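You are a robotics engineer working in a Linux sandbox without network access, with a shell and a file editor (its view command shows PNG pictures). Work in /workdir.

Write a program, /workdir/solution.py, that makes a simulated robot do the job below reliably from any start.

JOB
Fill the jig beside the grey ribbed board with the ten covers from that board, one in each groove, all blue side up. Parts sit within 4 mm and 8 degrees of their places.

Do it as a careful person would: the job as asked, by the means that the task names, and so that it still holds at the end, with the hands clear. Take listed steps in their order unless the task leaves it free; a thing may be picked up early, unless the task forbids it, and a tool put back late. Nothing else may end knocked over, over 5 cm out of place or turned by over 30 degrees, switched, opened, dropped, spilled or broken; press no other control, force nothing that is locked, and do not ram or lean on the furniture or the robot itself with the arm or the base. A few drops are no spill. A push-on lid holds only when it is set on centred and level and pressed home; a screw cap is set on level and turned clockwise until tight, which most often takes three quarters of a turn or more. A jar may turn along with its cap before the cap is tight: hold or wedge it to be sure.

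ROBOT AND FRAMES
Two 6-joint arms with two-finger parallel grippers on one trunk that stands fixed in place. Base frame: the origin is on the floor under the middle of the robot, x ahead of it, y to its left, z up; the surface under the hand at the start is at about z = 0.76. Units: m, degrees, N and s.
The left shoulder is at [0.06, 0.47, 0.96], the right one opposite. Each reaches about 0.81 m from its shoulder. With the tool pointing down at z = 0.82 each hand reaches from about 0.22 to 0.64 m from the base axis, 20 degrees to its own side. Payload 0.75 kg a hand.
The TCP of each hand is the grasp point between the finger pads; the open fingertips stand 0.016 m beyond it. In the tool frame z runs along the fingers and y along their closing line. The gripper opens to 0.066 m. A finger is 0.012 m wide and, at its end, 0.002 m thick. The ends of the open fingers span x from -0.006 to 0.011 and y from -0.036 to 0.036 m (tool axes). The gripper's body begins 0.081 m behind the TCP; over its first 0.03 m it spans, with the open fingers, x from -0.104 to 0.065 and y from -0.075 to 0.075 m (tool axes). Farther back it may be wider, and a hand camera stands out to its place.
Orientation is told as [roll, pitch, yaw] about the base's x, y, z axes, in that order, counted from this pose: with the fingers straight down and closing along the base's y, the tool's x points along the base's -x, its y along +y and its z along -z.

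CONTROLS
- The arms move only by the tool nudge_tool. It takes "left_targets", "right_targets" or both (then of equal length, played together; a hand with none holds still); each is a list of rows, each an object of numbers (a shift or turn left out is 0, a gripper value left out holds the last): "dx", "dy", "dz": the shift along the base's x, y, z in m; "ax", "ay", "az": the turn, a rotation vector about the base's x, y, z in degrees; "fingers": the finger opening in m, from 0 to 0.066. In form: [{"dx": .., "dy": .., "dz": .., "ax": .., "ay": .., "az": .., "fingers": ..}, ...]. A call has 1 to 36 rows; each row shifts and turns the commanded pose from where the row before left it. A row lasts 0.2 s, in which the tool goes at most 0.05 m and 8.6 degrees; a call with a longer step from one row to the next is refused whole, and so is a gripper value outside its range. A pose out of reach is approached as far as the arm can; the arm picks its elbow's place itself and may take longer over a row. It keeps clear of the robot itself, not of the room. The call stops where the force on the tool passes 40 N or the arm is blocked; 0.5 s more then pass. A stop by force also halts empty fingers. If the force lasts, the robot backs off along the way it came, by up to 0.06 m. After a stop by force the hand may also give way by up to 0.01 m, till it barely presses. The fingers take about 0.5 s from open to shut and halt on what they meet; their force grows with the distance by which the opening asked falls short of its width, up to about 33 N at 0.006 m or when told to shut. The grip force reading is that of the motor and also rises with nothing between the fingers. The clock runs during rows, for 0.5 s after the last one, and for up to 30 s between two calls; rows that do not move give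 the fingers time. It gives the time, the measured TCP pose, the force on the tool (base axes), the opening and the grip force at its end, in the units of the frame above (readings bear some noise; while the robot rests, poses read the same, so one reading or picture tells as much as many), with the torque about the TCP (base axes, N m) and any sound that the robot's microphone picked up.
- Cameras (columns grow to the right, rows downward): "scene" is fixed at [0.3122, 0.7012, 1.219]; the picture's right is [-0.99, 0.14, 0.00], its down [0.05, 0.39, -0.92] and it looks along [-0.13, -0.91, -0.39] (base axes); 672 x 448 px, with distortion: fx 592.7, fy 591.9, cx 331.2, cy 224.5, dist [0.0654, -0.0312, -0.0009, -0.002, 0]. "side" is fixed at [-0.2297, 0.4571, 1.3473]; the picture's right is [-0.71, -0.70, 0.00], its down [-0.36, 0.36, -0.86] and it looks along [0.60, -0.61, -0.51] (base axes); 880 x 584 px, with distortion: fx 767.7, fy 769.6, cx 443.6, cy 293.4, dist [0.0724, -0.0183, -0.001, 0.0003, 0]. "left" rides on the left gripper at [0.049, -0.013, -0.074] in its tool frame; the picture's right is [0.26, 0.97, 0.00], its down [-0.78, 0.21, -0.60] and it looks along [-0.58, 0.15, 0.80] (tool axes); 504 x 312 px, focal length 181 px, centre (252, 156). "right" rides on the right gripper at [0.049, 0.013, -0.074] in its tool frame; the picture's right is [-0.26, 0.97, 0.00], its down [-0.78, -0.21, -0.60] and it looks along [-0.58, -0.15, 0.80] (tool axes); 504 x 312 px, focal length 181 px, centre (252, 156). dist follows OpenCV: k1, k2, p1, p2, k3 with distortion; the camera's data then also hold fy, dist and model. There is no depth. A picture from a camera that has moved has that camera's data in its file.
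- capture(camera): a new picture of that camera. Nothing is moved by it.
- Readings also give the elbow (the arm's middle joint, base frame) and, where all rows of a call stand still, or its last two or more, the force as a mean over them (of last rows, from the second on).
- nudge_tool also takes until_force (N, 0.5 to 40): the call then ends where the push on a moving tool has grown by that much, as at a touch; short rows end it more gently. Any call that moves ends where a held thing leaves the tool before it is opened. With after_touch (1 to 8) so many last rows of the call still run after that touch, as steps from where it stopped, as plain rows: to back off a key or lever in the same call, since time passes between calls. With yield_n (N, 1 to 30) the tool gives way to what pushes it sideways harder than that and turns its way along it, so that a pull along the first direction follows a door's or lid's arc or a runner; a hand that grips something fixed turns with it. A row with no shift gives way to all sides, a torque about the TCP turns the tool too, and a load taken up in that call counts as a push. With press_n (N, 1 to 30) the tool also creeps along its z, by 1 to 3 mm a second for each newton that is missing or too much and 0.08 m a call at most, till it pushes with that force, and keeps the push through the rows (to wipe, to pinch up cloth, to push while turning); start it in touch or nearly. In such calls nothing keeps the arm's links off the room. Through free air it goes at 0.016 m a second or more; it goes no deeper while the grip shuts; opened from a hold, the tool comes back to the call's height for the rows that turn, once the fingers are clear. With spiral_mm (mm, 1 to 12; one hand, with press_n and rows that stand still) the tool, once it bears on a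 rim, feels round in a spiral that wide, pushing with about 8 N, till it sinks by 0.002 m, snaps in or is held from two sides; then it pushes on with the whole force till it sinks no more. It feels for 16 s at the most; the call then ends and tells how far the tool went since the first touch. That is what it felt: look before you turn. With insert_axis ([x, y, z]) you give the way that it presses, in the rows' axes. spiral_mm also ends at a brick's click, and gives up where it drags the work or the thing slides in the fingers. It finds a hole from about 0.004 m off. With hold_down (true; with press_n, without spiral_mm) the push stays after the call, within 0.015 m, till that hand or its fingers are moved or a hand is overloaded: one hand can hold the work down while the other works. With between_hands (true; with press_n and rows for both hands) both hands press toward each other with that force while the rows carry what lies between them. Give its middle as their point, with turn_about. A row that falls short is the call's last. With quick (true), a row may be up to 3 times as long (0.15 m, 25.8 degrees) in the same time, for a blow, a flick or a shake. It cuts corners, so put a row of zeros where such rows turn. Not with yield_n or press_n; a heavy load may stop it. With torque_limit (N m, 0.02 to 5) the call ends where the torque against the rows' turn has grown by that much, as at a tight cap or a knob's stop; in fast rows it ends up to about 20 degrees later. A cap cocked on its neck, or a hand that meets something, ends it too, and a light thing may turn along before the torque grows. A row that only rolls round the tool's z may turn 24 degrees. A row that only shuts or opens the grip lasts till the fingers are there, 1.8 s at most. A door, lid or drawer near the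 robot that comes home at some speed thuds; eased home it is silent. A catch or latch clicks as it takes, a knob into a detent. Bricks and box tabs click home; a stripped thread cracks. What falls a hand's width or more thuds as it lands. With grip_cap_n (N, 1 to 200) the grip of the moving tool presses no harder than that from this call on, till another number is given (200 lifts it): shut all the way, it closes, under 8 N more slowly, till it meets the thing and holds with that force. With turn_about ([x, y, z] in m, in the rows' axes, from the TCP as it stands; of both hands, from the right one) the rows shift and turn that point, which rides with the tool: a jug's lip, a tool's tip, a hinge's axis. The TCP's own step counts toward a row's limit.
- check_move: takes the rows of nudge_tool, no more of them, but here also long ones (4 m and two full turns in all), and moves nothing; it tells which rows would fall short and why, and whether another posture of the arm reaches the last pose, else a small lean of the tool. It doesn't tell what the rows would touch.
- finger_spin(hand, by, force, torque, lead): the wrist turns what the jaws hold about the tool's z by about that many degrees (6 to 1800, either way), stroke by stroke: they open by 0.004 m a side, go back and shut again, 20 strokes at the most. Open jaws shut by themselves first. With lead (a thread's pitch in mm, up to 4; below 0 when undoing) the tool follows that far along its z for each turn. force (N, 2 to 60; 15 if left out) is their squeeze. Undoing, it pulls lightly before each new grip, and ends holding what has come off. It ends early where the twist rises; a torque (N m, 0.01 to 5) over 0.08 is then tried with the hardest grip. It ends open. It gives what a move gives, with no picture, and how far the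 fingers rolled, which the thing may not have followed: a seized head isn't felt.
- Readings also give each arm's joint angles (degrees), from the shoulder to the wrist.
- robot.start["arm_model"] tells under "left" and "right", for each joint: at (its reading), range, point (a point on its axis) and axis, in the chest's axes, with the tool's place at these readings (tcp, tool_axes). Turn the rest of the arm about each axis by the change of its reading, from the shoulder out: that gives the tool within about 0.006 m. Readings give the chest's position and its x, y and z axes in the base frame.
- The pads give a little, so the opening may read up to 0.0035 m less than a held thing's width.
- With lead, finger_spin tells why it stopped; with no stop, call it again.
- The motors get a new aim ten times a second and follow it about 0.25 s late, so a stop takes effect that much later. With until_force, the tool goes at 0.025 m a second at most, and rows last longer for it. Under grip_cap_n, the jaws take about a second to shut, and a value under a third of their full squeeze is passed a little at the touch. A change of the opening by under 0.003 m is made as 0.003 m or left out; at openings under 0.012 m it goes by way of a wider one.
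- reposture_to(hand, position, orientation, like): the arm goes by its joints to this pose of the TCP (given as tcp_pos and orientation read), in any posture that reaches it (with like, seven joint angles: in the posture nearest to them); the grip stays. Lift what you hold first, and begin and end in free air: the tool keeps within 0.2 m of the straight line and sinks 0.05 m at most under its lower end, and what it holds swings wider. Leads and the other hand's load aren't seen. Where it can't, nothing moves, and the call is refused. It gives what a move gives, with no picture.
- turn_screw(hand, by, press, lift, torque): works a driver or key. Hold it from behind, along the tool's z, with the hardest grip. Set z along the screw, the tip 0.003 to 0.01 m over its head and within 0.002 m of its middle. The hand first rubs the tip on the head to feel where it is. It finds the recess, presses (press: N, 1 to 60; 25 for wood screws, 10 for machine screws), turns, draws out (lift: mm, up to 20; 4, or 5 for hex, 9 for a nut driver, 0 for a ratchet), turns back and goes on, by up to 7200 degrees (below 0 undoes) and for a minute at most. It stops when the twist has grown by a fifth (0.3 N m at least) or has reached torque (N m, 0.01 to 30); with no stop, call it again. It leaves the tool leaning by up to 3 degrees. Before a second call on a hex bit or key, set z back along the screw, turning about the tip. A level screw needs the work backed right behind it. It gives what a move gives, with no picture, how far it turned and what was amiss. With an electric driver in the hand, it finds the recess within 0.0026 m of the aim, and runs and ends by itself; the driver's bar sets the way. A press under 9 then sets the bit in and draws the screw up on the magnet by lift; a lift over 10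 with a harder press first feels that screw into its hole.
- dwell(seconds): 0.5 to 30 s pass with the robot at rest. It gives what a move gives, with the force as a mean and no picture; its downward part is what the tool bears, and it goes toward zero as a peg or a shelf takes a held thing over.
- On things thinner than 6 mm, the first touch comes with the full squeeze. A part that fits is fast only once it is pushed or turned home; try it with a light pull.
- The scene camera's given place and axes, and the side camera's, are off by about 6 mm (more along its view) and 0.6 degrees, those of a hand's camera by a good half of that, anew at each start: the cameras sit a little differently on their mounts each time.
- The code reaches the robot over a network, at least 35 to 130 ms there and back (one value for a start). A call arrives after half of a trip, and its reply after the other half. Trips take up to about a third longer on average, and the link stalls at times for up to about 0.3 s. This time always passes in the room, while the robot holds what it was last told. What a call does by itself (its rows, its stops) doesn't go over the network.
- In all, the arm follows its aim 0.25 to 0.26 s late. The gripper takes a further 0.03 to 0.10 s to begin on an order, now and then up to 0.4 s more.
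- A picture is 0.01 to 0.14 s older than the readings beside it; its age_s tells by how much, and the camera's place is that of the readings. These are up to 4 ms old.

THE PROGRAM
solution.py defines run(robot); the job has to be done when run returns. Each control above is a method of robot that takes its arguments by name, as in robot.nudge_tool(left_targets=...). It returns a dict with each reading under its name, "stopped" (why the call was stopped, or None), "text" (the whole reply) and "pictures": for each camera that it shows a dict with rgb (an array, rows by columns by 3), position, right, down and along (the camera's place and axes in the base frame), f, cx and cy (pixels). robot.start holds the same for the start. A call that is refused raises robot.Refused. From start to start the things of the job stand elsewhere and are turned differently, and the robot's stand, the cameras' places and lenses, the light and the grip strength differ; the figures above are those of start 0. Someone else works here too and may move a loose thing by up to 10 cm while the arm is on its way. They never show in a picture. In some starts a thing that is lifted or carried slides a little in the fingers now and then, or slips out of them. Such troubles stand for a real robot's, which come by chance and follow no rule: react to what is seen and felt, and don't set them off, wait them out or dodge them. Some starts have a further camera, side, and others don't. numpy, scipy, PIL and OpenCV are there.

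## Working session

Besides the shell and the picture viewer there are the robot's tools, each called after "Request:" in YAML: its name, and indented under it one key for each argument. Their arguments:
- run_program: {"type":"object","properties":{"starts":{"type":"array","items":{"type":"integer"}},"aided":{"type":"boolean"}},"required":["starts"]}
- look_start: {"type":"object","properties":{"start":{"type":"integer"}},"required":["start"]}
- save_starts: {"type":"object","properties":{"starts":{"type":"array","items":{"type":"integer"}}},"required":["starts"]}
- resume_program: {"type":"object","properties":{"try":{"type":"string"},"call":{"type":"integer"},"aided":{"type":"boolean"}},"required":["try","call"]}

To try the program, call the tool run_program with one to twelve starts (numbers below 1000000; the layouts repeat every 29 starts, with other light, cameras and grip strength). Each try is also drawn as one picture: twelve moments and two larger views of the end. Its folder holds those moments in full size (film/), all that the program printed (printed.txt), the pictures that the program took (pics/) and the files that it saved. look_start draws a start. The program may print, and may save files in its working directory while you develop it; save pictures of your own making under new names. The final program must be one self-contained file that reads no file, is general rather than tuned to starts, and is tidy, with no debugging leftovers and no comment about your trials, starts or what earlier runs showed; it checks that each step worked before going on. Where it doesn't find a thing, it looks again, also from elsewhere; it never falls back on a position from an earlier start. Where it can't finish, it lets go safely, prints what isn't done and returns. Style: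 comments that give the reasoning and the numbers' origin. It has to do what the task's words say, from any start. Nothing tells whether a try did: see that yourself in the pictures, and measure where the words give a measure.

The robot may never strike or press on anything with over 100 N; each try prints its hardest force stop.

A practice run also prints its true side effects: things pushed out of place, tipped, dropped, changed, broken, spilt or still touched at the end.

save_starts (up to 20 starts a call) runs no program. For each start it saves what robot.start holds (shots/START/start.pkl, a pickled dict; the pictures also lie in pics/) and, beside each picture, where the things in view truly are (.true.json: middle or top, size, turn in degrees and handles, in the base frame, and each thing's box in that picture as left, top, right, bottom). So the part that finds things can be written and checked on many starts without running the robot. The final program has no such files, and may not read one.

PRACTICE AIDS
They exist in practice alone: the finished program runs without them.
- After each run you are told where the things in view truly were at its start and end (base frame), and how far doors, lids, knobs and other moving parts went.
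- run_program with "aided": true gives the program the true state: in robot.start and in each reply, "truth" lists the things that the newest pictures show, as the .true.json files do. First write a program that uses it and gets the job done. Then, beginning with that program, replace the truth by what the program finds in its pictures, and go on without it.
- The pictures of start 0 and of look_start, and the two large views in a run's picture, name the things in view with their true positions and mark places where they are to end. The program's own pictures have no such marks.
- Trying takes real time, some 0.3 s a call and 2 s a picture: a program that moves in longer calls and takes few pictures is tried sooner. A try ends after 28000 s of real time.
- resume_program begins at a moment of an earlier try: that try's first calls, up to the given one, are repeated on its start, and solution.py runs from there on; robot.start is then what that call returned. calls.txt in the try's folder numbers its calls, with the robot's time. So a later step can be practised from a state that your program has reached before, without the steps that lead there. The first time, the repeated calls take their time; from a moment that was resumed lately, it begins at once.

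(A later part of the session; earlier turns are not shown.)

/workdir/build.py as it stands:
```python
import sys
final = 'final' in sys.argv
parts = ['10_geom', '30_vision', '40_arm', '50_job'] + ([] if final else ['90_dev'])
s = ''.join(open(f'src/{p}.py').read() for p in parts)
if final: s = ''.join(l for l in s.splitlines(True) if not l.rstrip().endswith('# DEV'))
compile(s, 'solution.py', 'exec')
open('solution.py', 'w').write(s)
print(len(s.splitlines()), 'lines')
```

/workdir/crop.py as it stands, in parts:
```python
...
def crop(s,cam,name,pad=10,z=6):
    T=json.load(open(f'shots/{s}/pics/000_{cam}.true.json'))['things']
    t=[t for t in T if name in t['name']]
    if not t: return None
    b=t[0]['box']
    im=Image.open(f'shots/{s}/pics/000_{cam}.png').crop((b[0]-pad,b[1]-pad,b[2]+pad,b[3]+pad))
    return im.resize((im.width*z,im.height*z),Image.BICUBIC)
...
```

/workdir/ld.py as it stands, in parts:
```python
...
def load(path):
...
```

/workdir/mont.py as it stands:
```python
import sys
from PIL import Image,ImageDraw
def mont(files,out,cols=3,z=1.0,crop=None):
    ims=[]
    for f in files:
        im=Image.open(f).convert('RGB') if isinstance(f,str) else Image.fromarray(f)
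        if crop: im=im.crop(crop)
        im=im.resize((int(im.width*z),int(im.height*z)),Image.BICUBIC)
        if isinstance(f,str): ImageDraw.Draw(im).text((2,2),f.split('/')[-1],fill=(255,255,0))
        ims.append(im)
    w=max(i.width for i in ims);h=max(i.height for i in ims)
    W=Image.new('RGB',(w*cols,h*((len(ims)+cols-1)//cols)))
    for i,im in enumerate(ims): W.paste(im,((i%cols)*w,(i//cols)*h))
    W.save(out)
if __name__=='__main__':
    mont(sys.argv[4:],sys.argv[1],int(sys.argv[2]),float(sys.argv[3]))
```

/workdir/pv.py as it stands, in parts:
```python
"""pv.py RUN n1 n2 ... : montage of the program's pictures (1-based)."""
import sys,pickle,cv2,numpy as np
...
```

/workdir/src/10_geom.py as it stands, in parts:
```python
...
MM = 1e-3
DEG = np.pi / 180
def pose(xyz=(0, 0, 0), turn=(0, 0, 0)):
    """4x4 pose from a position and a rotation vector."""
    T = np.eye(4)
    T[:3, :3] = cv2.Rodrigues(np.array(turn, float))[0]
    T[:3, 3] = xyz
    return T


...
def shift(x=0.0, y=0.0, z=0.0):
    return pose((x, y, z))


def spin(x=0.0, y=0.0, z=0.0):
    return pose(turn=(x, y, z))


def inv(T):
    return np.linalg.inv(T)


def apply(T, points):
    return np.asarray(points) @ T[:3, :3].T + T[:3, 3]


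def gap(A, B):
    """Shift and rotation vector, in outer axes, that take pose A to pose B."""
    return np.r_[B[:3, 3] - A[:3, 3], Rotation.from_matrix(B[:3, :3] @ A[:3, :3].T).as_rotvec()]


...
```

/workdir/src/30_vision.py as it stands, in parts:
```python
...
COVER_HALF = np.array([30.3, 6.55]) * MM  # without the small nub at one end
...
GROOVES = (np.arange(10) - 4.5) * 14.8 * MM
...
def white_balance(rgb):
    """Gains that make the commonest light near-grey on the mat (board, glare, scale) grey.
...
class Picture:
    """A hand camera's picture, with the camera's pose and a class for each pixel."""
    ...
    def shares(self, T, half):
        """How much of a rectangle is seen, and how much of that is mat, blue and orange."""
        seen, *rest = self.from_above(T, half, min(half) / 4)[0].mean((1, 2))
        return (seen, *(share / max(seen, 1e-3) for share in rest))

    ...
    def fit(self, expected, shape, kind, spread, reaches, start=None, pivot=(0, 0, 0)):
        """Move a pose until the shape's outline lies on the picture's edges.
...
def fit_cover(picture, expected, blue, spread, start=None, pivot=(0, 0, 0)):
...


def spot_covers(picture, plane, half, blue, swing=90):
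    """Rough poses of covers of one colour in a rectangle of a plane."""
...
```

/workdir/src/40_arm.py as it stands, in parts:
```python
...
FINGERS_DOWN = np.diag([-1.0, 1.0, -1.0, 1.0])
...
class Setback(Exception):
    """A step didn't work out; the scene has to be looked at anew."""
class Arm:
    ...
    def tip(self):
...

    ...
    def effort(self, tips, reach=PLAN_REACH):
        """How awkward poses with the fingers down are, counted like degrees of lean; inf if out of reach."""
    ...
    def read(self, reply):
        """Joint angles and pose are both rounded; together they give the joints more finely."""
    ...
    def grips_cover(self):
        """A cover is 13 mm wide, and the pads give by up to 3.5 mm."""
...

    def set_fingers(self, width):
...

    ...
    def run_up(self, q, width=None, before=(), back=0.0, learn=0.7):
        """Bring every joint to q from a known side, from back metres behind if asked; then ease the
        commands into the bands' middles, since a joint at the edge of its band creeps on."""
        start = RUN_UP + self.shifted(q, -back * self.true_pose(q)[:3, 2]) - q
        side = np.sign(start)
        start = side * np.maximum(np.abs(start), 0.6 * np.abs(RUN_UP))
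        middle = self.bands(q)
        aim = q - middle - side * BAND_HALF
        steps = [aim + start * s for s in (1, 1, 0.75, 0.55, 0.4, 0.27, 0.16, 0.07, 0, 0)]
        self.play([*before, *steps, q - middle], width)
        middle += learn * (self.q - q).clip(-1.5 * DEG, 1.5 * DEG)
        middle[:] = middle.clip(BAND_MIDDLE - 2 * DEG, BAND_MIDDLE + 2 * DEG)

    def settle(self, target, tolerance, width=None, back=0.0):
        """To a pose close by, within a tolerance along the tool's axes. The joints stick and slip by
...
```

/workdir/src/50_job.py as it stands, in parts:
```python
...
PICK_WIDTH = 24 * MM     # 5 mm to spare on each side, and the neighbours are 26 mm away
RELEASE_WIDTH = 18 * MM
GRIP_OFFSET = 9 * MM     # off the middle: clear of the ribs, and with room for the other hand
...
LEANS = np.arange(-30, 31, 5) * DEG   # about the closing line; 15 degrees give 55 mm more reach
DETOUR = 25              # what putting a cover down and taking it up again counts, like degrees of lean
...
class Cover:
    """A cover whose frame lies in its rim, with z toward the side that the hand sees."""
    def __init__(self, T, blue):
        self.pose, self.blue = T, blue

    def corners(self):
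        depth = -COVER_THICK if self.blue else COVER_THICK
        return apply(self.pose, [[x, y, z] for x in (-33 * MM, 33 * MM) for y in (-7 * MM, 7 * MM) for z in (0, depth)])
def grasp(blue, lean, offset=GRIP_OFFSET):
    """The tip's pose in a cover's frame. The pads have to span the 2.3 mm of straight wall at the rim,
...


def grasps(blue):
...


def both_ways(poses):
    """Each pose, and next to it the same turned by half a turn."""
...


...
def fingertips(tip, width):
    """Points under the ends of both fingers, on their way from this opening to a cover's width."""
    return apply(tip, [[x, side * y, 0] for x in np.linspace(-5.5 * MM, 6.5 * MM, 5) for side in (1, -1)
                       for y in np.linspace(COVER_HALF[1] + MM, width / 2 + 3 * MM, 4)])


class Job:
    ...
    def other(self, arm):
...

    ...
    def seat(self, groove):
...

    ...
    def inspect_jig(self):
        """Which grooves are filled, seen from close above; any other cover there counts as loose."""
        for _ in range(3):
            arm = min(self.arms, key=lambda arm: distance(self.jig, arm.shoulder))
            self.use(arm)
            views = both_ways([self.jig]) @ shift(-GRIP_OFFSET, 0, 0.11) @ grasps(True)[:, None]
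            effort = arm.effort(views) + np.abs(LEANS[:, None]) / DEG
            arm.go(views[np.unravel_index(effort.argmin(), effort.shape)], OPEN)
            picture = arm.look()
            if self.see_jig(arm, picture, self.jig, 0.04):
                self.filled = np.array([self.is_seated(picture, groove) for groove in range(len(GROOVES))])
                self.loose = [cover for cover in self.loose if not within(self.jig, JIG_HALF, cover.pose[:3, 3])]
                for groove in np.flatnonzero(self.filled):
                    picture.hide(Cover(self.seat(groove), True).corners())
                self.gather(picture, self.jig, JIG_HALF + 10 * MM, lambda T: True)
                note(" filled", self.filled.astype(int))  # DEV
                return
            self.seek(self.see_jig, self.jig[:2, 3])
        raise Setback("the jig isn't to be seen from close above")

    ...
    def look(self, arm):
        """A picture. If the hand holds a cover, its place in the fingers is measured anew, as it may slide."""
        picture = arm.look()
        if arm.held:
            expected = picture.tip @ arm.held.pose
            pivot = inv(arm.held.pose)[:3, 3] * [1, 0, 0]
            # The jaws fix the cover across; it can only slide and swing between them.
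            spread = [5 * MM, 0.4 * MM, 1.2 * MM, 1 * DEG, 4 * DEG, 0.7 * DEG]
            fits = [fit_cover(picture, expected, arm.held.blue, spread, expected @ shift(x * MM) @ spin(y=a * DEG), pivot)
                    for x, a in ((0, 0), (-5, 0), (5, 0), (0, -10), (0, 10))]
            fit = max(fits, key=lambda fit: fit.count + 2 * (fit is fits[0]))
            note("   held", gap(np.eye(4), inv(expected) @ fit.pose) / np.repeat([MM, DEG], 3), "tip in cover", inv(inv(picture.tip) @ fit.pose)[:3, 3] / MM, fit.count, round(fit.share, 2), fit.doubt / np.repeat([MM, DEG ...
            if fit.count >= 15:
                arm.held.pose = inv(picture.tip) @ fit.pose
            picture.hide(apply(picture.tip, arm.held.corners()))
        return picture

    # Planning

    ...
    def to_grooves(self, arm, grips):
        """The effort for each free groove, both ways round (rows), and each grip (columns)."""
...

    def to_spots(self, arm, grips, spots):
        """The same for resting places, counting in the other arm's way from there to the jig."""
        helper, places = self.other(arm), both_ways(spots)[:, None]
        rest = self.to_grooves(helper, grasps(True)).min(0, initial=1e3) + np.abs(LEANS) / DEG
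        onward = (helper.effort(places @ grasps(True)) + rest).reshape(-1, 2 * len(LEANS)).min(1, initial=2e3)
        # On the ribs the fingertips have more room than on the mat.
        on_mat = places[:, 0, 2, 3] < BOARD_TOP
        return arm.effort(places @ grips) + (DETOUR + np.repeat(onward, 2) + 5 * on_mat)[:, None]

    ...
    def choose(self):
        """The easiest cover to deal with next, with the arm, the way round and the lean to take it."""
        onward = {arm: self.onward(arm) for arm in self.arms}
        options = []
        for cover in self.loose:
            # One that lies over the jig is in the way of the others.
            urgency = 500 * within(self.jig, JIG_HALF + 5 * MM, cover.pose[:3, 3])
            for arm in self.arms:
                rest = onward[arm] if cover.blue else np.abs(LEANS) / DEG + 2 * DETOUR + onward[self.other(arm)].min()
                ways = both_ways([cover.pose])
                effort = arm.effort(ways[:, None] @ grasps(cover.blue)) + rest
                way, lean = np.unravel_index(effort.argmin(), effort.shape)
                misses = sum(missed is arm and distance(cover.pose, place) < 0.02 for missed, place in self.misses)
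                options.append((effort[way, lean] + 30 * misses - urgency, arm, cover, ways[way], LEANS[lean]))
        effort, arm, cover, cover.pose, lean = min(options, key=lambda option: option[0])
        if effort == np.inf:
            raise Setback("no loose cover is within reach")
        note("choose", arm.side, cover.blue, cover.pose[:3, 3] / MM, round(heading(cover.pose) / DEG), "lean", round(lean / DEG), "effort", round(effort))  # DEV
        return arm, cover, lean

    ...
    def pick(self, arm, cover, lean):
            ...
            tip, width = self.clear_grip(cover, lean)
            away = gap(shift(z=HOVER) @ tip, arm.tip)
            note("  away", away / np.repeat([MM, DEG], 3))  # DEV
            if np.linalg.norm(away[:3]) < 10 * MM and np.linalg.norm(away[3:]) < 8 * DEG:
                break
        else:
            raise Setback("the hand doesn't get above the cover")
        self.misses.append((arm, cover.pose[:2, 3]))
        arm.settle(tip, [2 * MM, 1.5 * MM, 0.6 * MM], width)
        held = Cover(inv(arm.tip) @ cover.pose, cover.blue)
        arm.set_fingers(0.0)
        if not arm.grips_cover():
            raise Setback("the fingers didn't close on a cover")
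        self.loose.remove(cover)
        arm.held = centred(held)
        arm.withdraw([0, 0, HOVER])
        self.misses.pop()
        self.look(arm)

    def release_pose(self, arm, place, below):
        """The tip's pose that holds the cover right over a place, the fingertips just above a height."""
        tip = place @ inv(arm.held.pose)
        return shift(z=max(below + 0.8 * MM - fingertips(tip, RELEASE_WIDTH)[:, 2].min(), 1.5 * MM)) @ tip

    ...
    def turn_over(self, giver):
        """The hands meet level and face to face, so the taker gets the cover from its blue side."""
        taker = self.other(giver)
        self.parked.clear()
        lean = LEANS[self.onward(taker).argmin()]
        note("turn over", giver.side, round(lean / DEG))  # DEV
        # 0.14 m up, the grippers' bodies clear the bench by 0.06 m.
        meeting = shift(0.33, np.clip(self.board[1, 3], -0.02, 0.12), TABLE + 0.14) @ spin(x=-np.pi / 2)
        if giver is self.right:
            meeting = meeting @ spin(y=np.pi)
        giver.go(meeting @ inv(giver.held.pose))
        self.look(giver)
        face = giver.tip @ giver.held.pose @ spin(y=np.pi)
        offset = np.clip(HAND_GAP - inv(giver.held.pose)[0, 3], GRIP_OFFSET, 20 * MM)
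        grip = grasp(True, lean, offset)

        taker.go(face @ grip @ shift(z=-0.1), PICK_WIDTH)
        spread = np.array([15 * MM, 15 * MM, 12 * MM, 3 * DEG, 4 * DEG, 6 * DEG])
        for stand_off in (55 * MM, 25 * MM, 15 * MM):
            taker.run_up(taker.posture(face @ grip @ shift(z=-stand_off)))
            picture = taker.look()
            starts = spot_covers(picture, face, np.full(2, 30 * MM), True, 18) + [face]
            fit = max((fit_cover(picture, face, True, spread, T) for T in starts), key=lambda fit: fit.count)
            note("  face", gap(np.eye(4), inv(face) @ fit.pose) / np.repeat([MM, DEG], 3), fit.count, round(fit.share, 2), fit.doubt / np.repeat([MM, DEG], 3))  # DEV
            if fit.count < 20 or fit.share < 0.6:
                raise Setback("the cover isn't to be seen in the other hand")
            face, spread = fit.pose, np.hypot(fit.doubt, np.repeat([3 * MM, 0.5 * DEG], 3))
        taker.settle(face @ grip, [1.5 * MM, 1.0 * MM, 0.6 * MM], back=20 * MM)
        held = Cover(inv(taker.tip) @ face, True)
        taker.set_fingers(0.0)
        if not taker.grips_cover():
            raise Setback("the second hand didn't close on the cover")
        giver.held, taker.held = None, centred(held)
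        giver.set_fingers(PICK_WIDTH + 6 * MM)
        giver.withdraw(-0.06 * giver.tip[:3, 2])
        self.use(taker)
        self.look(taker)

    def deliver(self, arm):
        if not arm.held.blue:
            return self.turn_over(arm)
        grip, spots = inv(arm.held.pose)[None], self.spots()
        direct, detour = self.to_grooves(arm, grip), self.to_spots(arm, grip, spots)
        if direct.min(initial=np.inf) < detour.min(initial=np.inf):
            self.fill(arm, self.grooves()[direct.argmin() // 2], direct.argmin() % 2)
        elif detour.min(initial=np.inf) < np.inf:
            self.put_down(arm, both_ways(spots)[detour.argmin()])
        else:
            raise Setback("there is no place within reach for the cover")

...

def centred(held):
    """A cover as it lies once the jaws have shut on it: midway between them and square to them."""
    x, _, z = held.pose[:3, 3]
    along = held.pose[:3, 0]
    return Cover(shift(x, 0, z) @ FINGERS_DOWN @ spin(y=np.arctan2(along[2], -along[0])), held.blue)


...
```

View /workdir/v/pv.png

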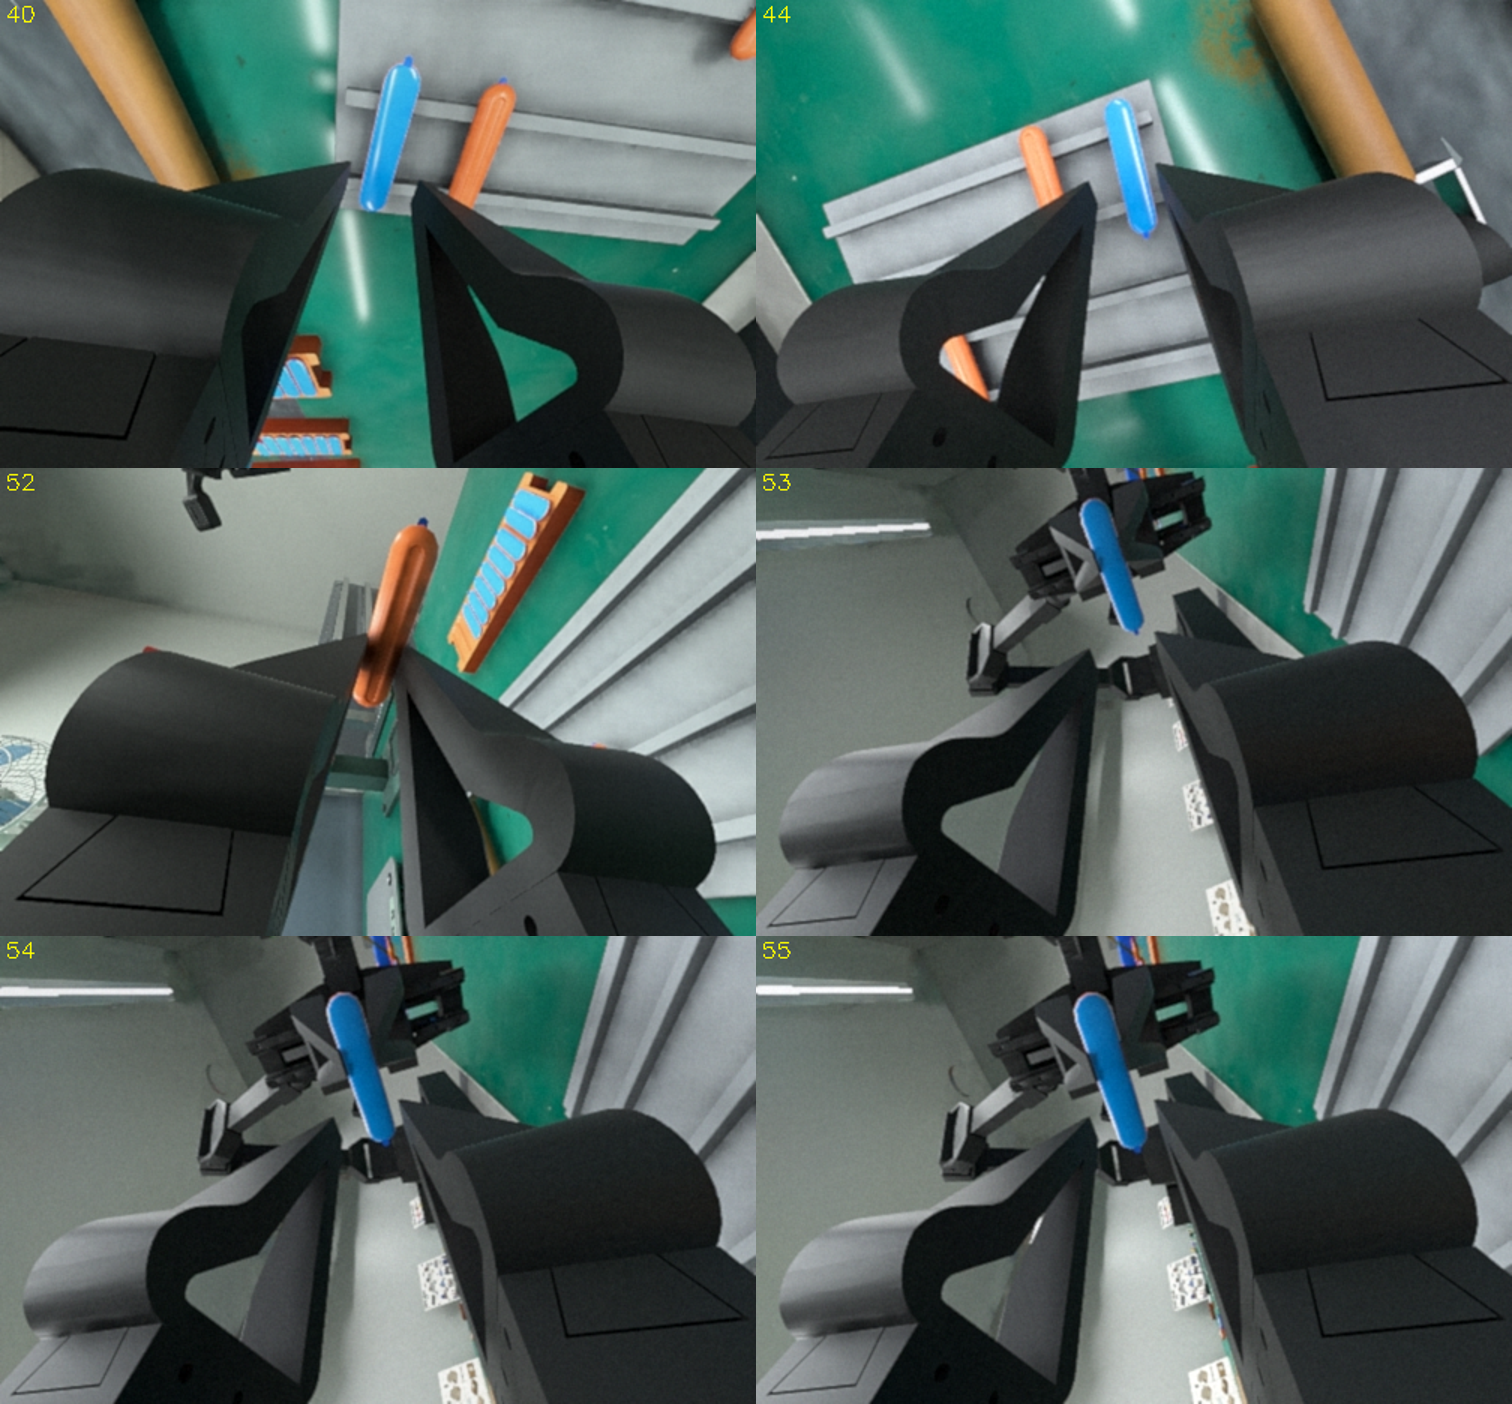

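```bash
cd /workdir && cat > dv.py <<'EOF'
"""offline helpers on top of the current sources"""
import pickle,sys
for _f in ('10_geom','30_vision','40_arm','50_job'): exec(open(f'/workdir/src/{_f}.py').read())
from mont import mont
np.set_printoptions(precision=2,suppress=True,linewidth=200)
QUIET=[True]
def note(*a):
    if not QUIET[0]: print(*a)
def trace(p): pass
class Run:
    def __init__(s,name):
        s.st,s.log=pickle.load(open(f'/workdir/runs/{name}/log.pkl','rb'))
        s.caps=[i for i,(n,kw,r) in enumerate(s.log) if n=='capture']
        s.gain={k:white_balance(s.st['pictures'][k]['rgb']) for k in ('left','right')}
    def width(s,i,side):
        for n,kw,r in s.log[i::-1]:
            if side+'_width' in r: return r[side+'_width']
        return s.st[side+'_width']
    def pic(s,k):
        i=s.caps[k-1];n,kw,r=s.log[i];side=kw['camera'];c=dict(r['pictures'][side]);c['rgb']=cv2.imdecode(c['rgb'],1);z=r['state']
        p=Picture(c,z['tip'],z['mount'],s.gain[side],s.width(i,side),z['doubt']);p.truth=r.get('truth');p.side=side;p.raw=c['rgb'];return p
def draw(pic,os,z=3,crop=None):
    im=cv2.resize(getattr(pic,'raw',pic.rgb.astype(np.uint8)),None,fx=z,fy=z,interpolation=cv2.INTER_CUBIC)
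    for o in os:
        for p in o['u']: cv2.circle(im,tuple(((p+.5)*z).clip(-1e4,1e4).astype(int).tolist()),1,(255,0,255),-1)
        for p,r in zip(o['tgt'],o['r']): cv2.circle(im,tuple(((p+.5)*z).astype(int).tolist()),1,(255,255,0) if abs(r)<.7 else (255,0,0),-1)
    if crop: im=im[crop[1]*z:crop[3]*z,crop[0]*z:crop[2]*z]
    return im
def cls(p):
    c=p.classes;return (c[...,:1]*128+c[...,1:2]*[-128,30,-128]+c[...,2:3]*[-128,-60,127]+c[...,3:]*[127,0,-128]).astype(np.uint8)
U=np.repeat([MM,DEG],3)
EOF
cat > d1.py <<'EOF'
from dv import *
R=Run('012_start0');ims=[]
for k,so in ((53,55),(55,15)):
    p=R.pic(k);face=p.tip@shift(z=so*MM)@inv(grasp(True,0,10*MM))
    st=spot_covers(p,face,np.full(2,.03),True,18)
    f=fit_cover(p,face,True,np.array([15,15,12,3,4,6])*U,st[0]);f=fit_cover(p,face,True,np.array([15,15,12,3,4,6])*U,f.pose)
    print(gap(np.eye(4),inv(face)@f.pose)/U,f.count,p.debug['grow'],p.debug['sd'][:6]/U)
    ims.append(draw(p,[p.debug],7,(200,10,290,150)))
p=R.pic(5);e=p.tip@inv(grasp(True,-5*DEG));f=fit_cover(p,e,True,np.array([5,.4,1.2,1,4,.7])*U);print(gap(np.eye(4),inv(e)@f.pose)/U,p.debug['grow']);ims.append(draw(p,[p.debug],7,(200,20,290,160)))
mont(ims,'v/a.png',3)
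# drift while closing
last={}
for i,(n,kw,r) in enumerate(R.log):
    for side in ('left','right'):
        if side+'_targets' in kw:
            rows=kw[side+'_targets']
            if len(rows)==3 and 'fingers' in rows[0] and side in last: print(i+1,side,rows[0]['fingers'],(np.array(r[side+'_tcp_pos'])-last[side][0])*1e3,np.array(r[side+'_joint angles'])-last[side][1])
            last[side]=np.array(r[side+'_tcp_pos']),np.array(r[side+'_joint angles'])
EOF
python3 d1.py
```

```text
[-8.02 -1.76  1.07  0.01  1.66  2.86] 49 -0.11972460565370156 [0.22 0.25 1.95 2.88 3.22 0.5 ]
[-0.51 -1.45  0.09  0.7  -0.25  0.39] 42 -0.1540114407974561 [0.2  0.26 1.55 2.76 2.39 0.53]
[ 0.18 -0.31 -0.13  0.12  0.24  0.24] -0.1785599997079389
14 right 0.0 [ 0.4 -0.3  0.2] [ 0.   0.   0.  -0.1 -0.1  0.1  0. ]
24 right 0.018000000000000002 [-0.2  0.1  0. ] [0.  0.  0.  0.  0.1 0.  0. ]
31 right 0.0 [0.6 1.2 0. ] [ 0.   0.   0.   0.1 -0.1 -0.5  0. ]
38 right 0.018000000000000002 [-0.2 -0.2  0.3] [ 0.   0.   0.  -0.1  0.   0.3  0. ]
44 right 0.0 [ 0.6  0.  -0.2] [ 0.1  0.   0.   0.  -0.3 -0.2  0.7]
51 right 0.018000000000000002 [-0.1  0.   0. ] [ 0.   0.   0.  -0.1  0.   0.   0. ]
62 right 0.0 [0.  0.7 0.5] [ 0.   0.   0.   0.   0.2 -0.1  0. ]
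74 right 0.018000000000000002 [-0.6 -0.5  0.2] [0.  0.  0.  0.  0.  0.3 0. ]
82 right 0.0 [-1.   0.4  0.4] [ 0.   0.   0.   0.   0.5  0.1 -0.2]
91 right 0.018000000000000002 [0.9 0.7 0.2] [ 0.   0.   0.   0.1  0.3 -0.4  0. ]
98 right 0.0 [ 0.4  0.9 -0.2] [ 0.   0.   0.   0.2  0.  -0.7  0. ]
105 right 0.018000000000000002 [ 0.2 -0.2  0. ] [0.  0.  0.  0.  0.  0.  0.3]
113 right 0.0 [-0.6  0.7  0.1] [ 0.   0.   0.   0.   0.5  0.  -0.4]
121 right 0.018000000000000002 [0.1 0.  0. ] [ 0.   0.   0.  -0.1 -0.3 -0.1  0.7]
128 left 0.0 [ 1.  -0.9  2.5] [ 0.  -0.3  0.   0.   0.1 -0.2  0. ]
129 left 0.018000000000000002 [ 0.3  0.2 -0.1] [ 0.   0.   0.   0.  -0.2  0.   0. ]
146 right 0.0 [-0.4  0.1  0. ] [0.  0.  0.  0.  0.2 0.  0. ]
155 right 0.018000000000000002 [ 0.1 -0.1  0.1] [ 0.   0.   0.   0.  -0.1  0.   0. ]
165 left 0.0 [ 0.5 -0.2  0. ] [ 0.   0.   0.   0.  -0.2 -0.1  0. ]
183 right 0.0 [0.1 0.1 0.5] [ 0.   0.   0.   0.   0.   0.  -0.1]
185 right 0.018000000000000002 [0.3 0.5 1.1] [ 0.   0.   0.  -0.1  0.   0.1  0. ]
199 right 0.0 [1.2 0.3 1. ] [-0.1 -0.1  0.  -0.1  0.2 -0.4 -0.2]
201 right 0.018000000000000002 [-0.2  0.1  1.4] [ 0.  -0.1  0.   0.   0.   0.3  0. ]
215 right 0.0 [ 0.9 -0.3  0.7] [ 0.   0.   0.   0.   0.3  0.  -0.2]
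217 right 0.018000000000000002 [-0.2  0.1  0.2] [ 0.   0.   0.  -0.1 -0.2  0.   0.1]
232 right 0.0 [-0.1  0.3  0.7] [ 0.   0.   0.  -0.1 -0.1  0.   0.3]
234 right 0.018000000000000002 [-0.1  0.   0.2] [ 0.   0.   0.   0.  -0.1  0.   0. ]
249 right 0.0 [0.9 0.2 0.6] [ 0.   0.   0.  -0.1  0.4  0.  -0.1]
251 right 0.018000000000000002 [-0.1  0.2  0.3] [ 0.   0.   0.  -0.1 -0.1  0.   0. ]
264 right 0.0 [0.3 0.4 2.3] [ 0.  -0.3  0.  -0.1 -0.1 -0.1  0.2]
```

View /workdir/v/a.png

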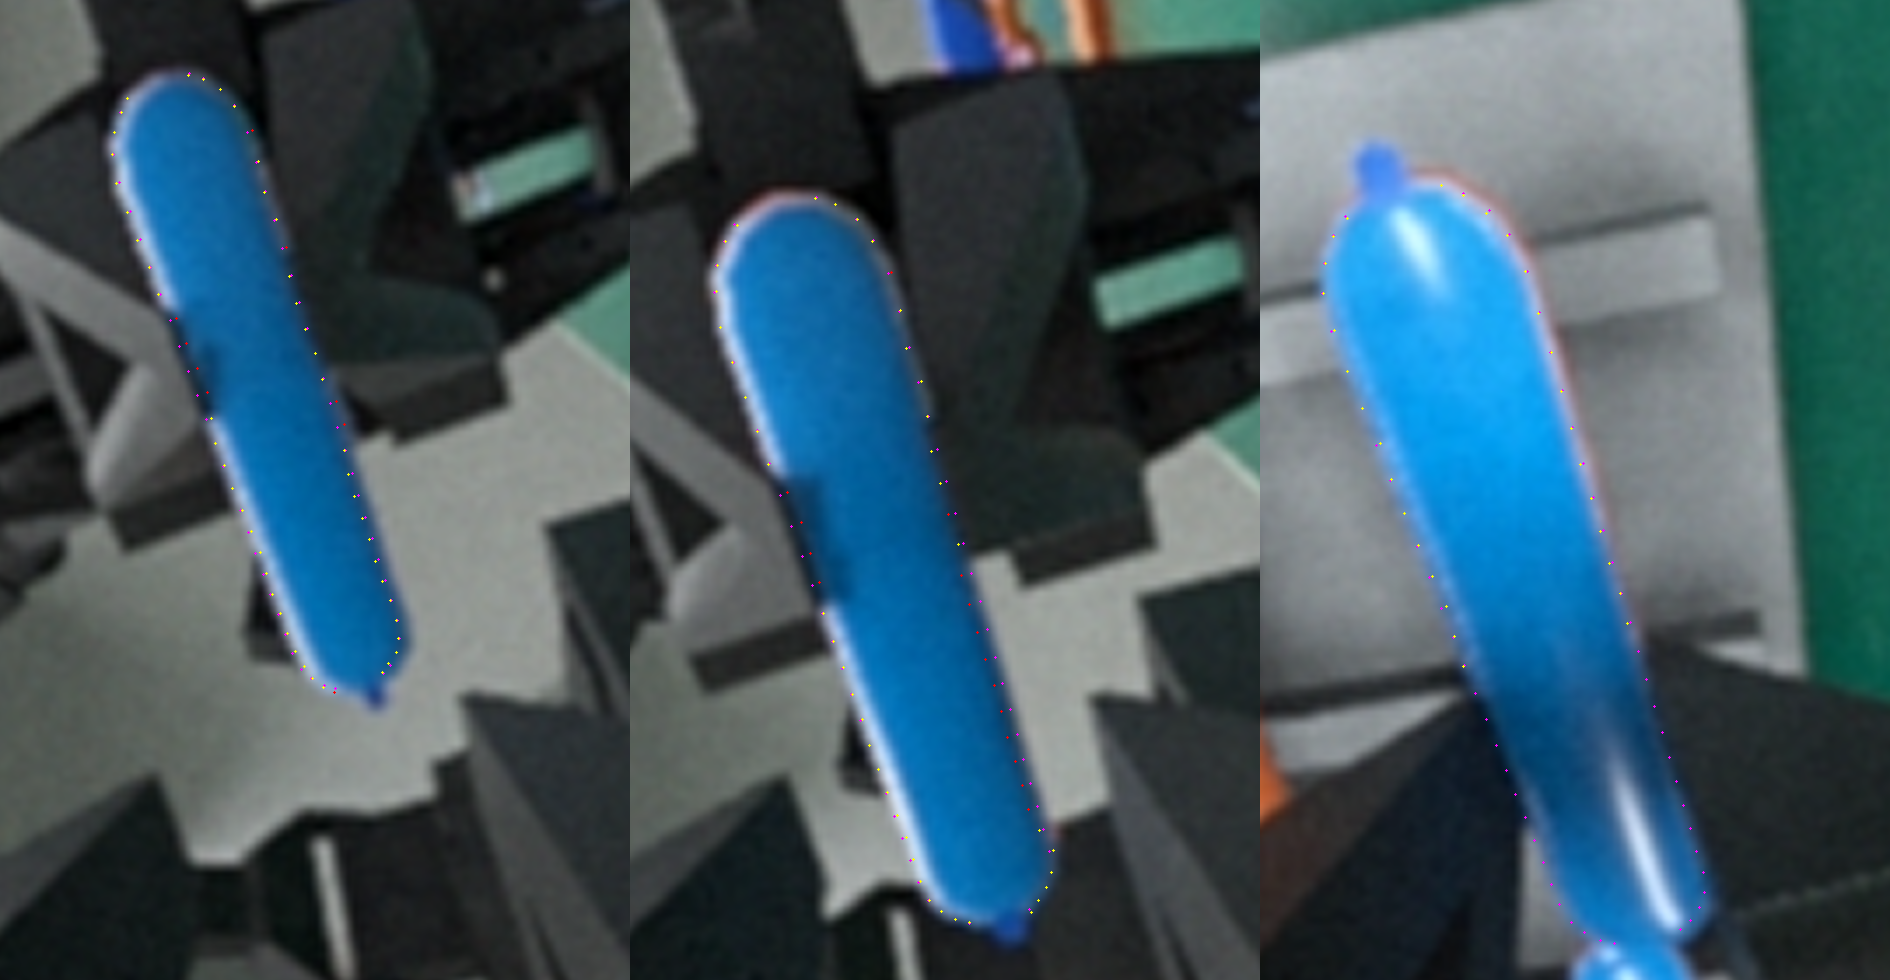

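```bash
cd /workdir && grep -n "seat\|filled" runs/012_start0/printed.txt | cut -c1-120; cat > tr.py <<'EOF'
"""tr.py RUN: true cover poses in the jig frame whenever they change (aided runs)"""
from dv import *
R=Run(sys.argv[1]);last={};jig=None
for i,(n,kw,r) in enumerate(R.log):
    for t in r.get('truth') or []:
        if 'jig number eight' in t['name'] or (jig is None and 'jig' in t['name']): jig=pose(t['centre'],(0,0,t['yaw']*DEG))
    for t in r.get('truth') or []:
        if 'moulded' in t['name'] and jig is not None:
            x,y,z=apply(inv(jig),t['centre'])/MM
            if abs(x)<40 and abs(y)<90 and z<12:
                g=int(np.abs(GROOVES/MM-y).argmin());v=(round(x,1),round(y-GROOVES[g]/MM,1),round(z,1),t['yaw'],t['tilt'])
                if last.get(g)!=v: print(i+1,n,'groove',g,v);last[g]=v
EOF
python3 tr.py 012_start0
```

```text
54:[26]     seat 9 [-0.7  0.1  0.2 -0.  -0.1 -0.2] 50 1.0
79:[40]     seat 8 [ 0.7 -0.1  0.2  0.   0.  -0. ] 49 1.0
104:[53]     seat 7 [ 0.2 -0.1  0.2  0.  -0.  -0.7] 48 1.0
139:[76]     seat 6 [ 0.1  0.1  0.1  0.  -0.   0.2] 47 0.98
167:[93]     seat 5 [-0.3 -0.1 -0.   0.  -0.  -0.7] 57 1.0
193:[107]     seat 4 [-1.6  0.2 -0.1  0.  -0.  -0.4] 56 0.97
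220:[123]     seat 3 [ 0.9 -0.6  0.2  0.  -0.1 -0.2] 42 1.0
232:[133]     seat 3 [ 1.4 -0.9  0.   0.   0.  -0.4] 56 0.97
233:[133]     seat 4 [-0.2 -0.4  0.1 -0.   0.2 -0.2] 57 0.98
234:[133]     seat 5 [ 1.  -0.5 -0.  -0.   0.1 -0.5] 53 0.91
235:[133]     seat 6 [ 0.4 -0.3  0.1 -0.1  0.1  0.1] 56 0.97
236:[133]     seat 7 [ 0.4  0.1  0.1 -0.   0.1  0.2] 55 0.95
237:[133]     seat 8 [ 0.6  0.7  0.1 -0.1  0.1  0.5] 54 0.93
238:[133]     seat 9 [ 0.  -1.   0.  -0.   0.1 -0.1] 34 0.59
247:[133]  filled [0 0 0 1 1 1 1 1 1 1]
289:[157]     seat 2 [ 2.9 -0.4  0.3  0.  -0.1 -0.5] 44 1.0
385:8 of 10 grooves are filled.
21 nudge_tool groove 9 (np.float64(1.0), np.float64(0.9), np.float64(11.0), -96.0, 5)
22 nudge_tool groove 9 (np.float64(0.1), np.float64(-0.2), np.float64(11.0), -96.0, 5)
24 nudge_tool groove 9 (np.float64(-0.0), np.float64(0.8), np.float64(8.0), -96.0, 0)
36 nudge_tool groove 8 (np.float64(0.5), np.float64(0.5), np.float64(11.0), -96.0, 4)
38 nudge_tool groove 8 (np.float64(0.5), np.float64(0.5), np.float64(8.0), -96.0, 0)
49 nudge_tool groove 7 (np.float64(0.1), np.float64(0.2), np.float64(11.0), -96.0, 6)
51 nudge_tool groove 9 (np.float64(0.1), np.float64(-0.2), np.float64(8.0), -96.0, 0)
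51 nudge_tool groove 8 (np.float64(-0.7), np.float64(2.4), np.float64(9.0), -96.0, 18)
51 nudge_tool groove 7 (np.float64(0.1), np.float64(0.2), np.float64(8.0), -96.0, 0)
67 nudge_tool groove 6 (np.float64(0.8), np.float64(-1.0), np.float64(11.0), -96.0, 5)
68 nudge_tool groove 6 (np.float64(0.7), np.float64(-0.0), np.float64(11.0), -95.0, 6)
69 nudge_tool groove 6 (np.float64(-1.3), np.float64(-0.2), np.float64(11.0), -96.0, 5)
72 nudge_tool groove 6 (np.float64(-0.4), np.float64(0.9), np.float64(11.0), -96.0, 5)
74 nudge_tool groove 6 (np.float64(-0.3), np.float64(-0.1), np.float64(8.0), -96.0, 0)
91 nudge_tool groove 5 (np.float64(0.3), np.float64(-0.3), np.float64(8.0), -97.0, 0)
105 nudge_tool groove 4 (np.float64(-1.3), np.float64(0.2), np.float64(8.0), -96.0, 0)
121 nudge_tool groove 3 (np.float64(1.3), np.float64(0.2), np.float64(8.0), -96.0, 0)
152 nudge_tool groove 2 (np.float64(1.0), np.float64(-1.1), np.float64(11.0), -95.0, 5)
155 nudge_tool groove 2 (np.float64(2.9), np.float64(0.1), np.float64(8.0), -96.0, 0)
```

```bash
cd /workdir && python3 - <<'EOF'
p='src/50_job.py'; s=open(p).read()
s=s.replace("RELEASE_WIDTH = 18 * MM","RELEASE_WIDTH = 15.5 * MM")
s=s.replace('''        self.pose, self.blue = T, blue
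''','''        self.pose, self.blue = T, blue
        self.gripped_at = T     # for one in the fingers: where it was before it may have slid
        self.deep = False       # so far between the fingers that it would fall too far into its groove
''')
s=s.replace("for x in np.linspace(-5.5 * MM, 6.5 * MM, 5)","for x in np.linspace(-4.6 * MM, 5.5 * MM, 5)")
s=s.replace('''            expected = picture.tip @ arm.held.pose
            pivot = inv(arm.held.pose)[:3, 3] * [1, 0, 0]
            # The jaws fix the cover across; it can only slide and swing between them.
            spread = [5 * MM, 0.4 * MM, 1.2 * MM, 1 * DEG, 4 * DEG, 0.7 * DEG]
''','''            expected = picture.tip @ arm.held.gripped_at
            pivot = inv(arm.held.gripped_at)[:3, 3] * [1, 0, 0]
            # The jaws fix the cover across; it can only slide and swing between them.
            spread = [5 * MM, 0.4 * MM, (2.5 if arm.held.deep else 1.2) * MM, 1 * DEG, 4 * DEG, 0.7 * DEG]
''')
s=s.replace('''                arm.held.pose = inv(picture.tip) @ fit.pose
''','''                arm.held.pose = inv(picture.tip) @ fit.pose
                slid = gap(expected, fit.pose)
                if np.linalg.norm(slid[:3]) > 2.5 * MM or np.linalg.norm(slid[3:]) > 4 * DEG:
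                    arm.held.gripped_at = arm.held.pose
''')
s=s.replace('''        arm.settle(tip, [2 * MM, 1.5 * MM, 0.6 * MM], width)
        held = Cover(inv(arm.tip) @ cover.pose, cover.blue)
        arm.set_fingers(0.0)
        if not arm.grips_cover():
            raise Setback("the fingers didn't close on a cover")
        self.loose.remove(cover)
        arm.held = centred(held)
''','''        for _ in range(3):
            arm.settle(tip, [2 * MM, 1.5 * MM, 0.6 * MM], width)
            arm.set_fingers(0.0)
            # The shoulder may slip while the fingers shut, which leaves them too high on the cover.
            note("  shut", arm.width, apply(inv(tip), arm.tip[:3, 3]) / MM)  # DEV
            if arm.tip[2, 3] < tip[2, 3] + 1.1 * MM:
                break
            arm.set_fingers(width)
        if not arm.grips_cover():
            raise Setback("the fingers didn't close on a cover")
        self.loose.remove(cover)
        arm.held = centred(inv(arm.tip) @ cover.pose, cover.blue)
''')
s=s.replace("below + 0.8 * MM - fingertips","below + 1.8 * MM - fingertips")
s=s.replace('''        grip = grasp(True, lean, offset)
''','''        # Seen against the other hand, the cover's distance is only known to 3 mm, so reach well past it.
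        grip = grasp(True, 0, offset) @ shift(z=4 * MM)
''')
s=s.replace('''        lean = LEANS[self.onward(taker).argmin()]
        note("turn over", giver.side, round(lean / DEG))  # DEV
''','''        note("turn over", giver.side)  # DEV
''')
s=s.replace("for stand_off in (55 * MM, 25 * MM, 15 * MM):","for stand_off in (55 * MM, 20 * MM):")
s=s.replace('''        taker.settle(face @ grip, [1.5 * MM, 1.0 * MM, 0.6 * MM], back=20 * MM)
        held = Cover(inv(taker.tip) @ face, True)
''','''        taker.settle(face @ grip, [2 * MM, 1.2 * MM, 1.2 * MM], back=20 * MM)
        held = centred(inv(taker.tip) @ face, True)
''')
s=s.replace('''        giver.held, taker.held = None, centred(held)
''','''        giver.held, taker.held, held.deep = None, held, True
''')
s=s.replace('''def centred(held):
    """A cover as it lies once the jaws have shut on it: midway between them and square to them."""
    x, _, z = held.pose[:3, 3]
    along = held.pose[:3, 0]
    return Cover(shift(x, 0, z) @ FINGERS_DOWN @ spin(y=np.arctan2(along[2], -along[0])), held.blue)
''','''def centred(T, blue):
    """A cover at T in the tip frame, once the jaws have shut on it: midway between them and square to them."""
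    return Cover(shift(T[0, 3], 0, T[2, 3]) @ FINGERS_DOWN @ spin(y=np.arctan2(T[2, 0], -T[0, 0])), blue)
''')
s=s.replace('''        """The same for resting places, counting in the other arm's way from there to the jig."""
        helper, places = self.other(arm), both_ways(spots)[:, None]
        rest = self.to_grooves(helper, grasps(True)).min(0, initial=1e3) + np.abs(LEANS) / DEG
        onward = (helper.effort(places @ grasps(True)) + rest).reshape(-1, 2 * len(LEANS)).min(1, initial=2e3)
''','''        """The same for resting places, counting in the way from there to the jig with the better arm."""
        places, onward = both_ways(spots)[:, None], np.full(len(spots), 2e3)
        for helper in self.arms:
            rest = self.to_grooves(helper, grasps(True)).min(0, initial=1e3) + np.abs(LEANS) / DEG
            ways = (helper.effort(places @ grasps(True)) + rest).reshape(-1, 2 * len(LEANS))
            onward = np.minimum(onward, ways.min(1))
''')
s=s.replace('''        if direct.min(initial=np.inf) < detour.min(initial=np.inf):''','''        if not arm.held.deep and direct.min(initial=np.inf) < detour.min(initial=np.inf):''')
s=s.replace('''                rest = onward[arm] if cover.blue else np.abs(LEANS) / DEG + 2 * DETOUR + onward[self.other(arm)].min()
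''','''                rest = onward[arm] if cover.blue else np.abs(LEANS) / DEG + 4 * DETOUR + onward[self.other(arm)].min()
''')
open(p,'w').write(s)
p='src/40_arm.py'; s=open(p).read()
s=s.replace('''        middle += learn''','''        note("     band", self.side, (self.q - q) / DEG * 10, middle / DEG * 10)  # DEV
        middle += learn''')
open(p,'w').write(s)
p='build.py'; s=open(p).read()
s=s.replace("if final: s =","for a in sys.argv[1:]:\n    if a.endswith('.py'): s += open(a).read()\nif final: s =")
open(p,'w').write(s)
EOF
cat > x1.py <<'EOF'
# experiment: release beside the groove's middle
_rp=Job.release_pose; _is=Job.is_seated; _fill=Job.fill; _S=dict(on=False,k=0)
DY=[1.5,-1.5,2.0,-2.0,2.5,-2.5,1.0,-1.0,3.0,-3.0]
def _fill2(self,arm,g,way):
    _S.update(on=True,g=g)
    try: _fill(self,arm,g,way)
    finally: _S['on']=False
def _rp2(self,arm,place,below):
    T=_rp(self,arm,place,below)
    if _S['on']:
        k=int(self.filled.sum());d=DY[k]*MM;note('  DY',_S['g'],DY[k])
        T=shift(*(self.jig[:3,1]*d))@T
    return T
def _is2(self,p,g):
    return _is(self,p,g) or p.shares(self.seat(g),COVER_HALF-[6*MM,2.5*MM])[2]>0.4
Job.fill,Job.release_pose,Job.is_seated=_fill2,_rp2,_is2
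EOF
python3 build.py x1.py
```

```text
1254 lines
```

Request:
run_program:
  starts: [0,3]
  aided: true

```text
start 0: the program ran to its end; ended at 490 s after 218 calls; force stops 0; side effects: cr cover3 is still touched; picture: runs/013_start0/film.png
truly, at the start (base frame, m): grooved jig number eight middle [0.349, -0.108, 0.768], turned 84.0 degrees; moulded cover middle [0.268, 0.124, 0.773], turned -97.0 degrees; moulded cover middle [0.254, 0.051, 0.773], turned -96.0 degrees; moulded cover middle [0.307, 0.117, 0.773], turned -103.0 degrees; moulded cover middle [0.292, 0.042, 0.773], turned -100.0 degrees; moulded cover middle [0.345, 0.112, 0.773], turned -99.0 degrees; moulded cover middle [0.33, 0.034, 0.773], turned -96.0 degrees; moulded cover middle [0.383, 0.104, 0.773], turned -102.0 degrees; moulded cover middle [0.368, 0.027, 0.773], turned -94.0 degrees; moulded cover middle [0.421, 0.094, 0.773], turned -107.0 degrees; moulded cover middle [0.406, 0.019, 0.773], turned -106.0 degrees; ribbed board middle [0.338, 0.073, 0.765], turned -101.0 degrees; press lever middle [0.609, -0.22, 1.078], turned to -0.0 degrees (shut 0.0, open 80.0); hand roller middle [0.51, 0.063, 0.772], turned -90.0 degrees; roller wheel middle [0.51, 0.0, 0.775], turned to 0.4 degrees (shut 0.0, open 360.0); plastic cover middle [0.498, 0.28, 0.776], turned -90.0 degrees
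truly, at the end (base frame, m): grooved jig number eight middle [0.349, -0.108, 0.768], turned 84.0 degrees; moulded cover middle [0.341, -0.107, 0.776], turned -96.0 degrees; moulded cover middle [0.283, -0.101, 0.776], turned -95.0 degrees; moulded cover middle [0.357, -0.108, 0.776], turned -96.0 degrees; moulded cover middle [0.334, 0.084, 0.9], turned 168.0 degrees; moulded cover middle [0.371, -0.11, 0.776], turned -96.0 degrees; moulded cover middle [0.297, -0.103, 0.776], turned -96.0 degrees; moulded cover middle [0.384, 0.104, 0.773], turned -102.0 degrees; moulded cover middle [0.312, -0.105, 0.776], turned -96.0 degrees; moulded cover middle [0.386, -0.111, 0.776], turned -97.0 degrees; moulded cover middle [0.327, -0.105, 0.776], turned -96.0 degrees; ribbed board middle [0.338, 0.073, 0.765], turned -101.0 degrees; hand roller middle [0.51, 0.063, 0.772], turned -90.0 degrees; plastic cover middle [0.498, 0.28, 0.776], turned -90.0 degrees; roller wheel middle [0.51, 0.0, 0.775], turned to 0.4 degrees (shut 0.0, open 360.0); plastic cover middle [0.513, 0.281, 0.776], turned -90.0 degrees
truly, parts that move: press lever turns from 0 (shut) to 80 (open) degrees: -0 at the start, -0 to -0 on the way, -0 at the end; roller wheel turns from 0 (shut) to 360 (open) degrees: 0.4 at the start, 0.4 to 0.4 on the way, 0.4 at the end; press ram slides from 0 (shut) to 28 (open) mm: 0 at the start, 0 to 0 on the way, 0 at the end; clear key slides from 0 (shut) to 2 (open) mm: -0 at the start, -0 to -0 on the way, -0 at the end; plus-one key slides from 0 (shut) to 2 (open) mm: -0 at the start, -0 to -0 on the way, -0 at the end

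start 3: the program ran to its end; ended at 508 s after 217 calls; force stops 0; side effects: cr cover3 is still touched; picture: runs/013_start3/film.png
truly, at the start (base frame, m): grooved jig number eight middle [0.369, -0.178, 0.768], turned 84.0 degrees; moulded cover middle [0.283, 0.142, 0.773], turned -94.0 degrees; moulded cover middle [0.273, 0.068, 0.773], turned -93.0 degrees; moulded cover middle [0.321, 0.138, 0.773], turned -100.0 degrees; moulded cover middle [0.311, 0.062, 0.773], turned -96.0 degrees; moulded cover middle [0.36, 0.134, 0.773], turned -96.0 degrees; moulded cover middle [0.35, 0.056, 0.773], turned -92.0 degrees; moulded cover middle [0.399, 0.129, 0.773], turned -98.0 degrees; moulded cover middle [0.389, 0.051, 0.773], turned -91.0 degrees; moulded cover middle [0.437, 0.122, 0.773], turned -104.0 degrees; moulded cover middle [0.427, 0.045, 0.773], turned -102.0 degrees; ribbed board middle [0.355, 0.095, 0.765], turned -98.0 degrees; press lever middle [0.609, -0.22, 1.078], turned to -0.0 degrees (shut 0.0, open 80.0); hand roller middle [0.51, 0.062, 0.772], turned -90.0 degrees; plastic cover middle [0.498, 0.28, 0.776], turned -90.0 degrees; roller wheel middle [0.51, 0.0, 0.775], turned to 0.4 degrees (shut 0.0, open 360.0)
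truly, at the end (base frame, m): grooved jig number eight middle [0.369, -0.178, 0.768], turned 84.0 degrees; moulded cover middle [0.359, -0.176, 0.777], turned -96.0 degrees; moulded cover middle [0.303, -0.171, 0.776], turned -95.0 degrees; moulded cover middle [0.391, -0.181, 0.776], turned -95.0 degrees; moulded cover middle [0.335, 0.167, 0.904], turned 159.0 degrees; moulded cover middle [0.377, -0.179, 0.776], turned -96.0 degrees; moulded cover middle [0.317, -0.174, 0.776], turned -95.0 degrees; moulded cover middle [0.399, 0.13, 0.773], turned -99.0 degrees; moulded cover middle [0.332, -0.175, 0.776], turned -96.0 degrees; moulded cover middle [0.406, -0.181, 0.776], turned -95.0 degrees; moulded cover middle [0.346, -0.176, 0.776], turned -96.0 degrees; ribbed board middle [0.355, 0.095, 0.765], turned -98.0 degrees; hand roller middle [0.51, 0.062, 0.772], turned -90.0 degrees; plastic cover middle [0.498, 0.28, 0.776], turned -90.0 degrees; plastic cover middle [0.513, 0.281, 0.776], turned -90.0 degrees; roller wheel middle [0.51, 0.0, 0.775], turned to 0.4 degrees (shut 0.0, open 360.0)
truly, parts that move: press lever turns from 0 (shut) to 80 (open) degrees: -0 at the start, -0 to -0 on the way, -0 at the end; roller wheel turns from 0 (shut) to 360 (open) degrees: 0.4 at the start, 0.4 to 0.4 on the way, 0.4 at the end; press ram slides from 0 (shut) to 28 (open) mm: 0 at the start, 0 to 0 on the way, 0 at the end; clear key slides from 0 (shut) to 2 (open) mm: -0 at the start, -0 to -0 on the way, -0 at the end; plus-one key slides from 0 (shut) to 2 (open) mm: -0 at the start, -0 to -0 on the way, -0 at the end
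```

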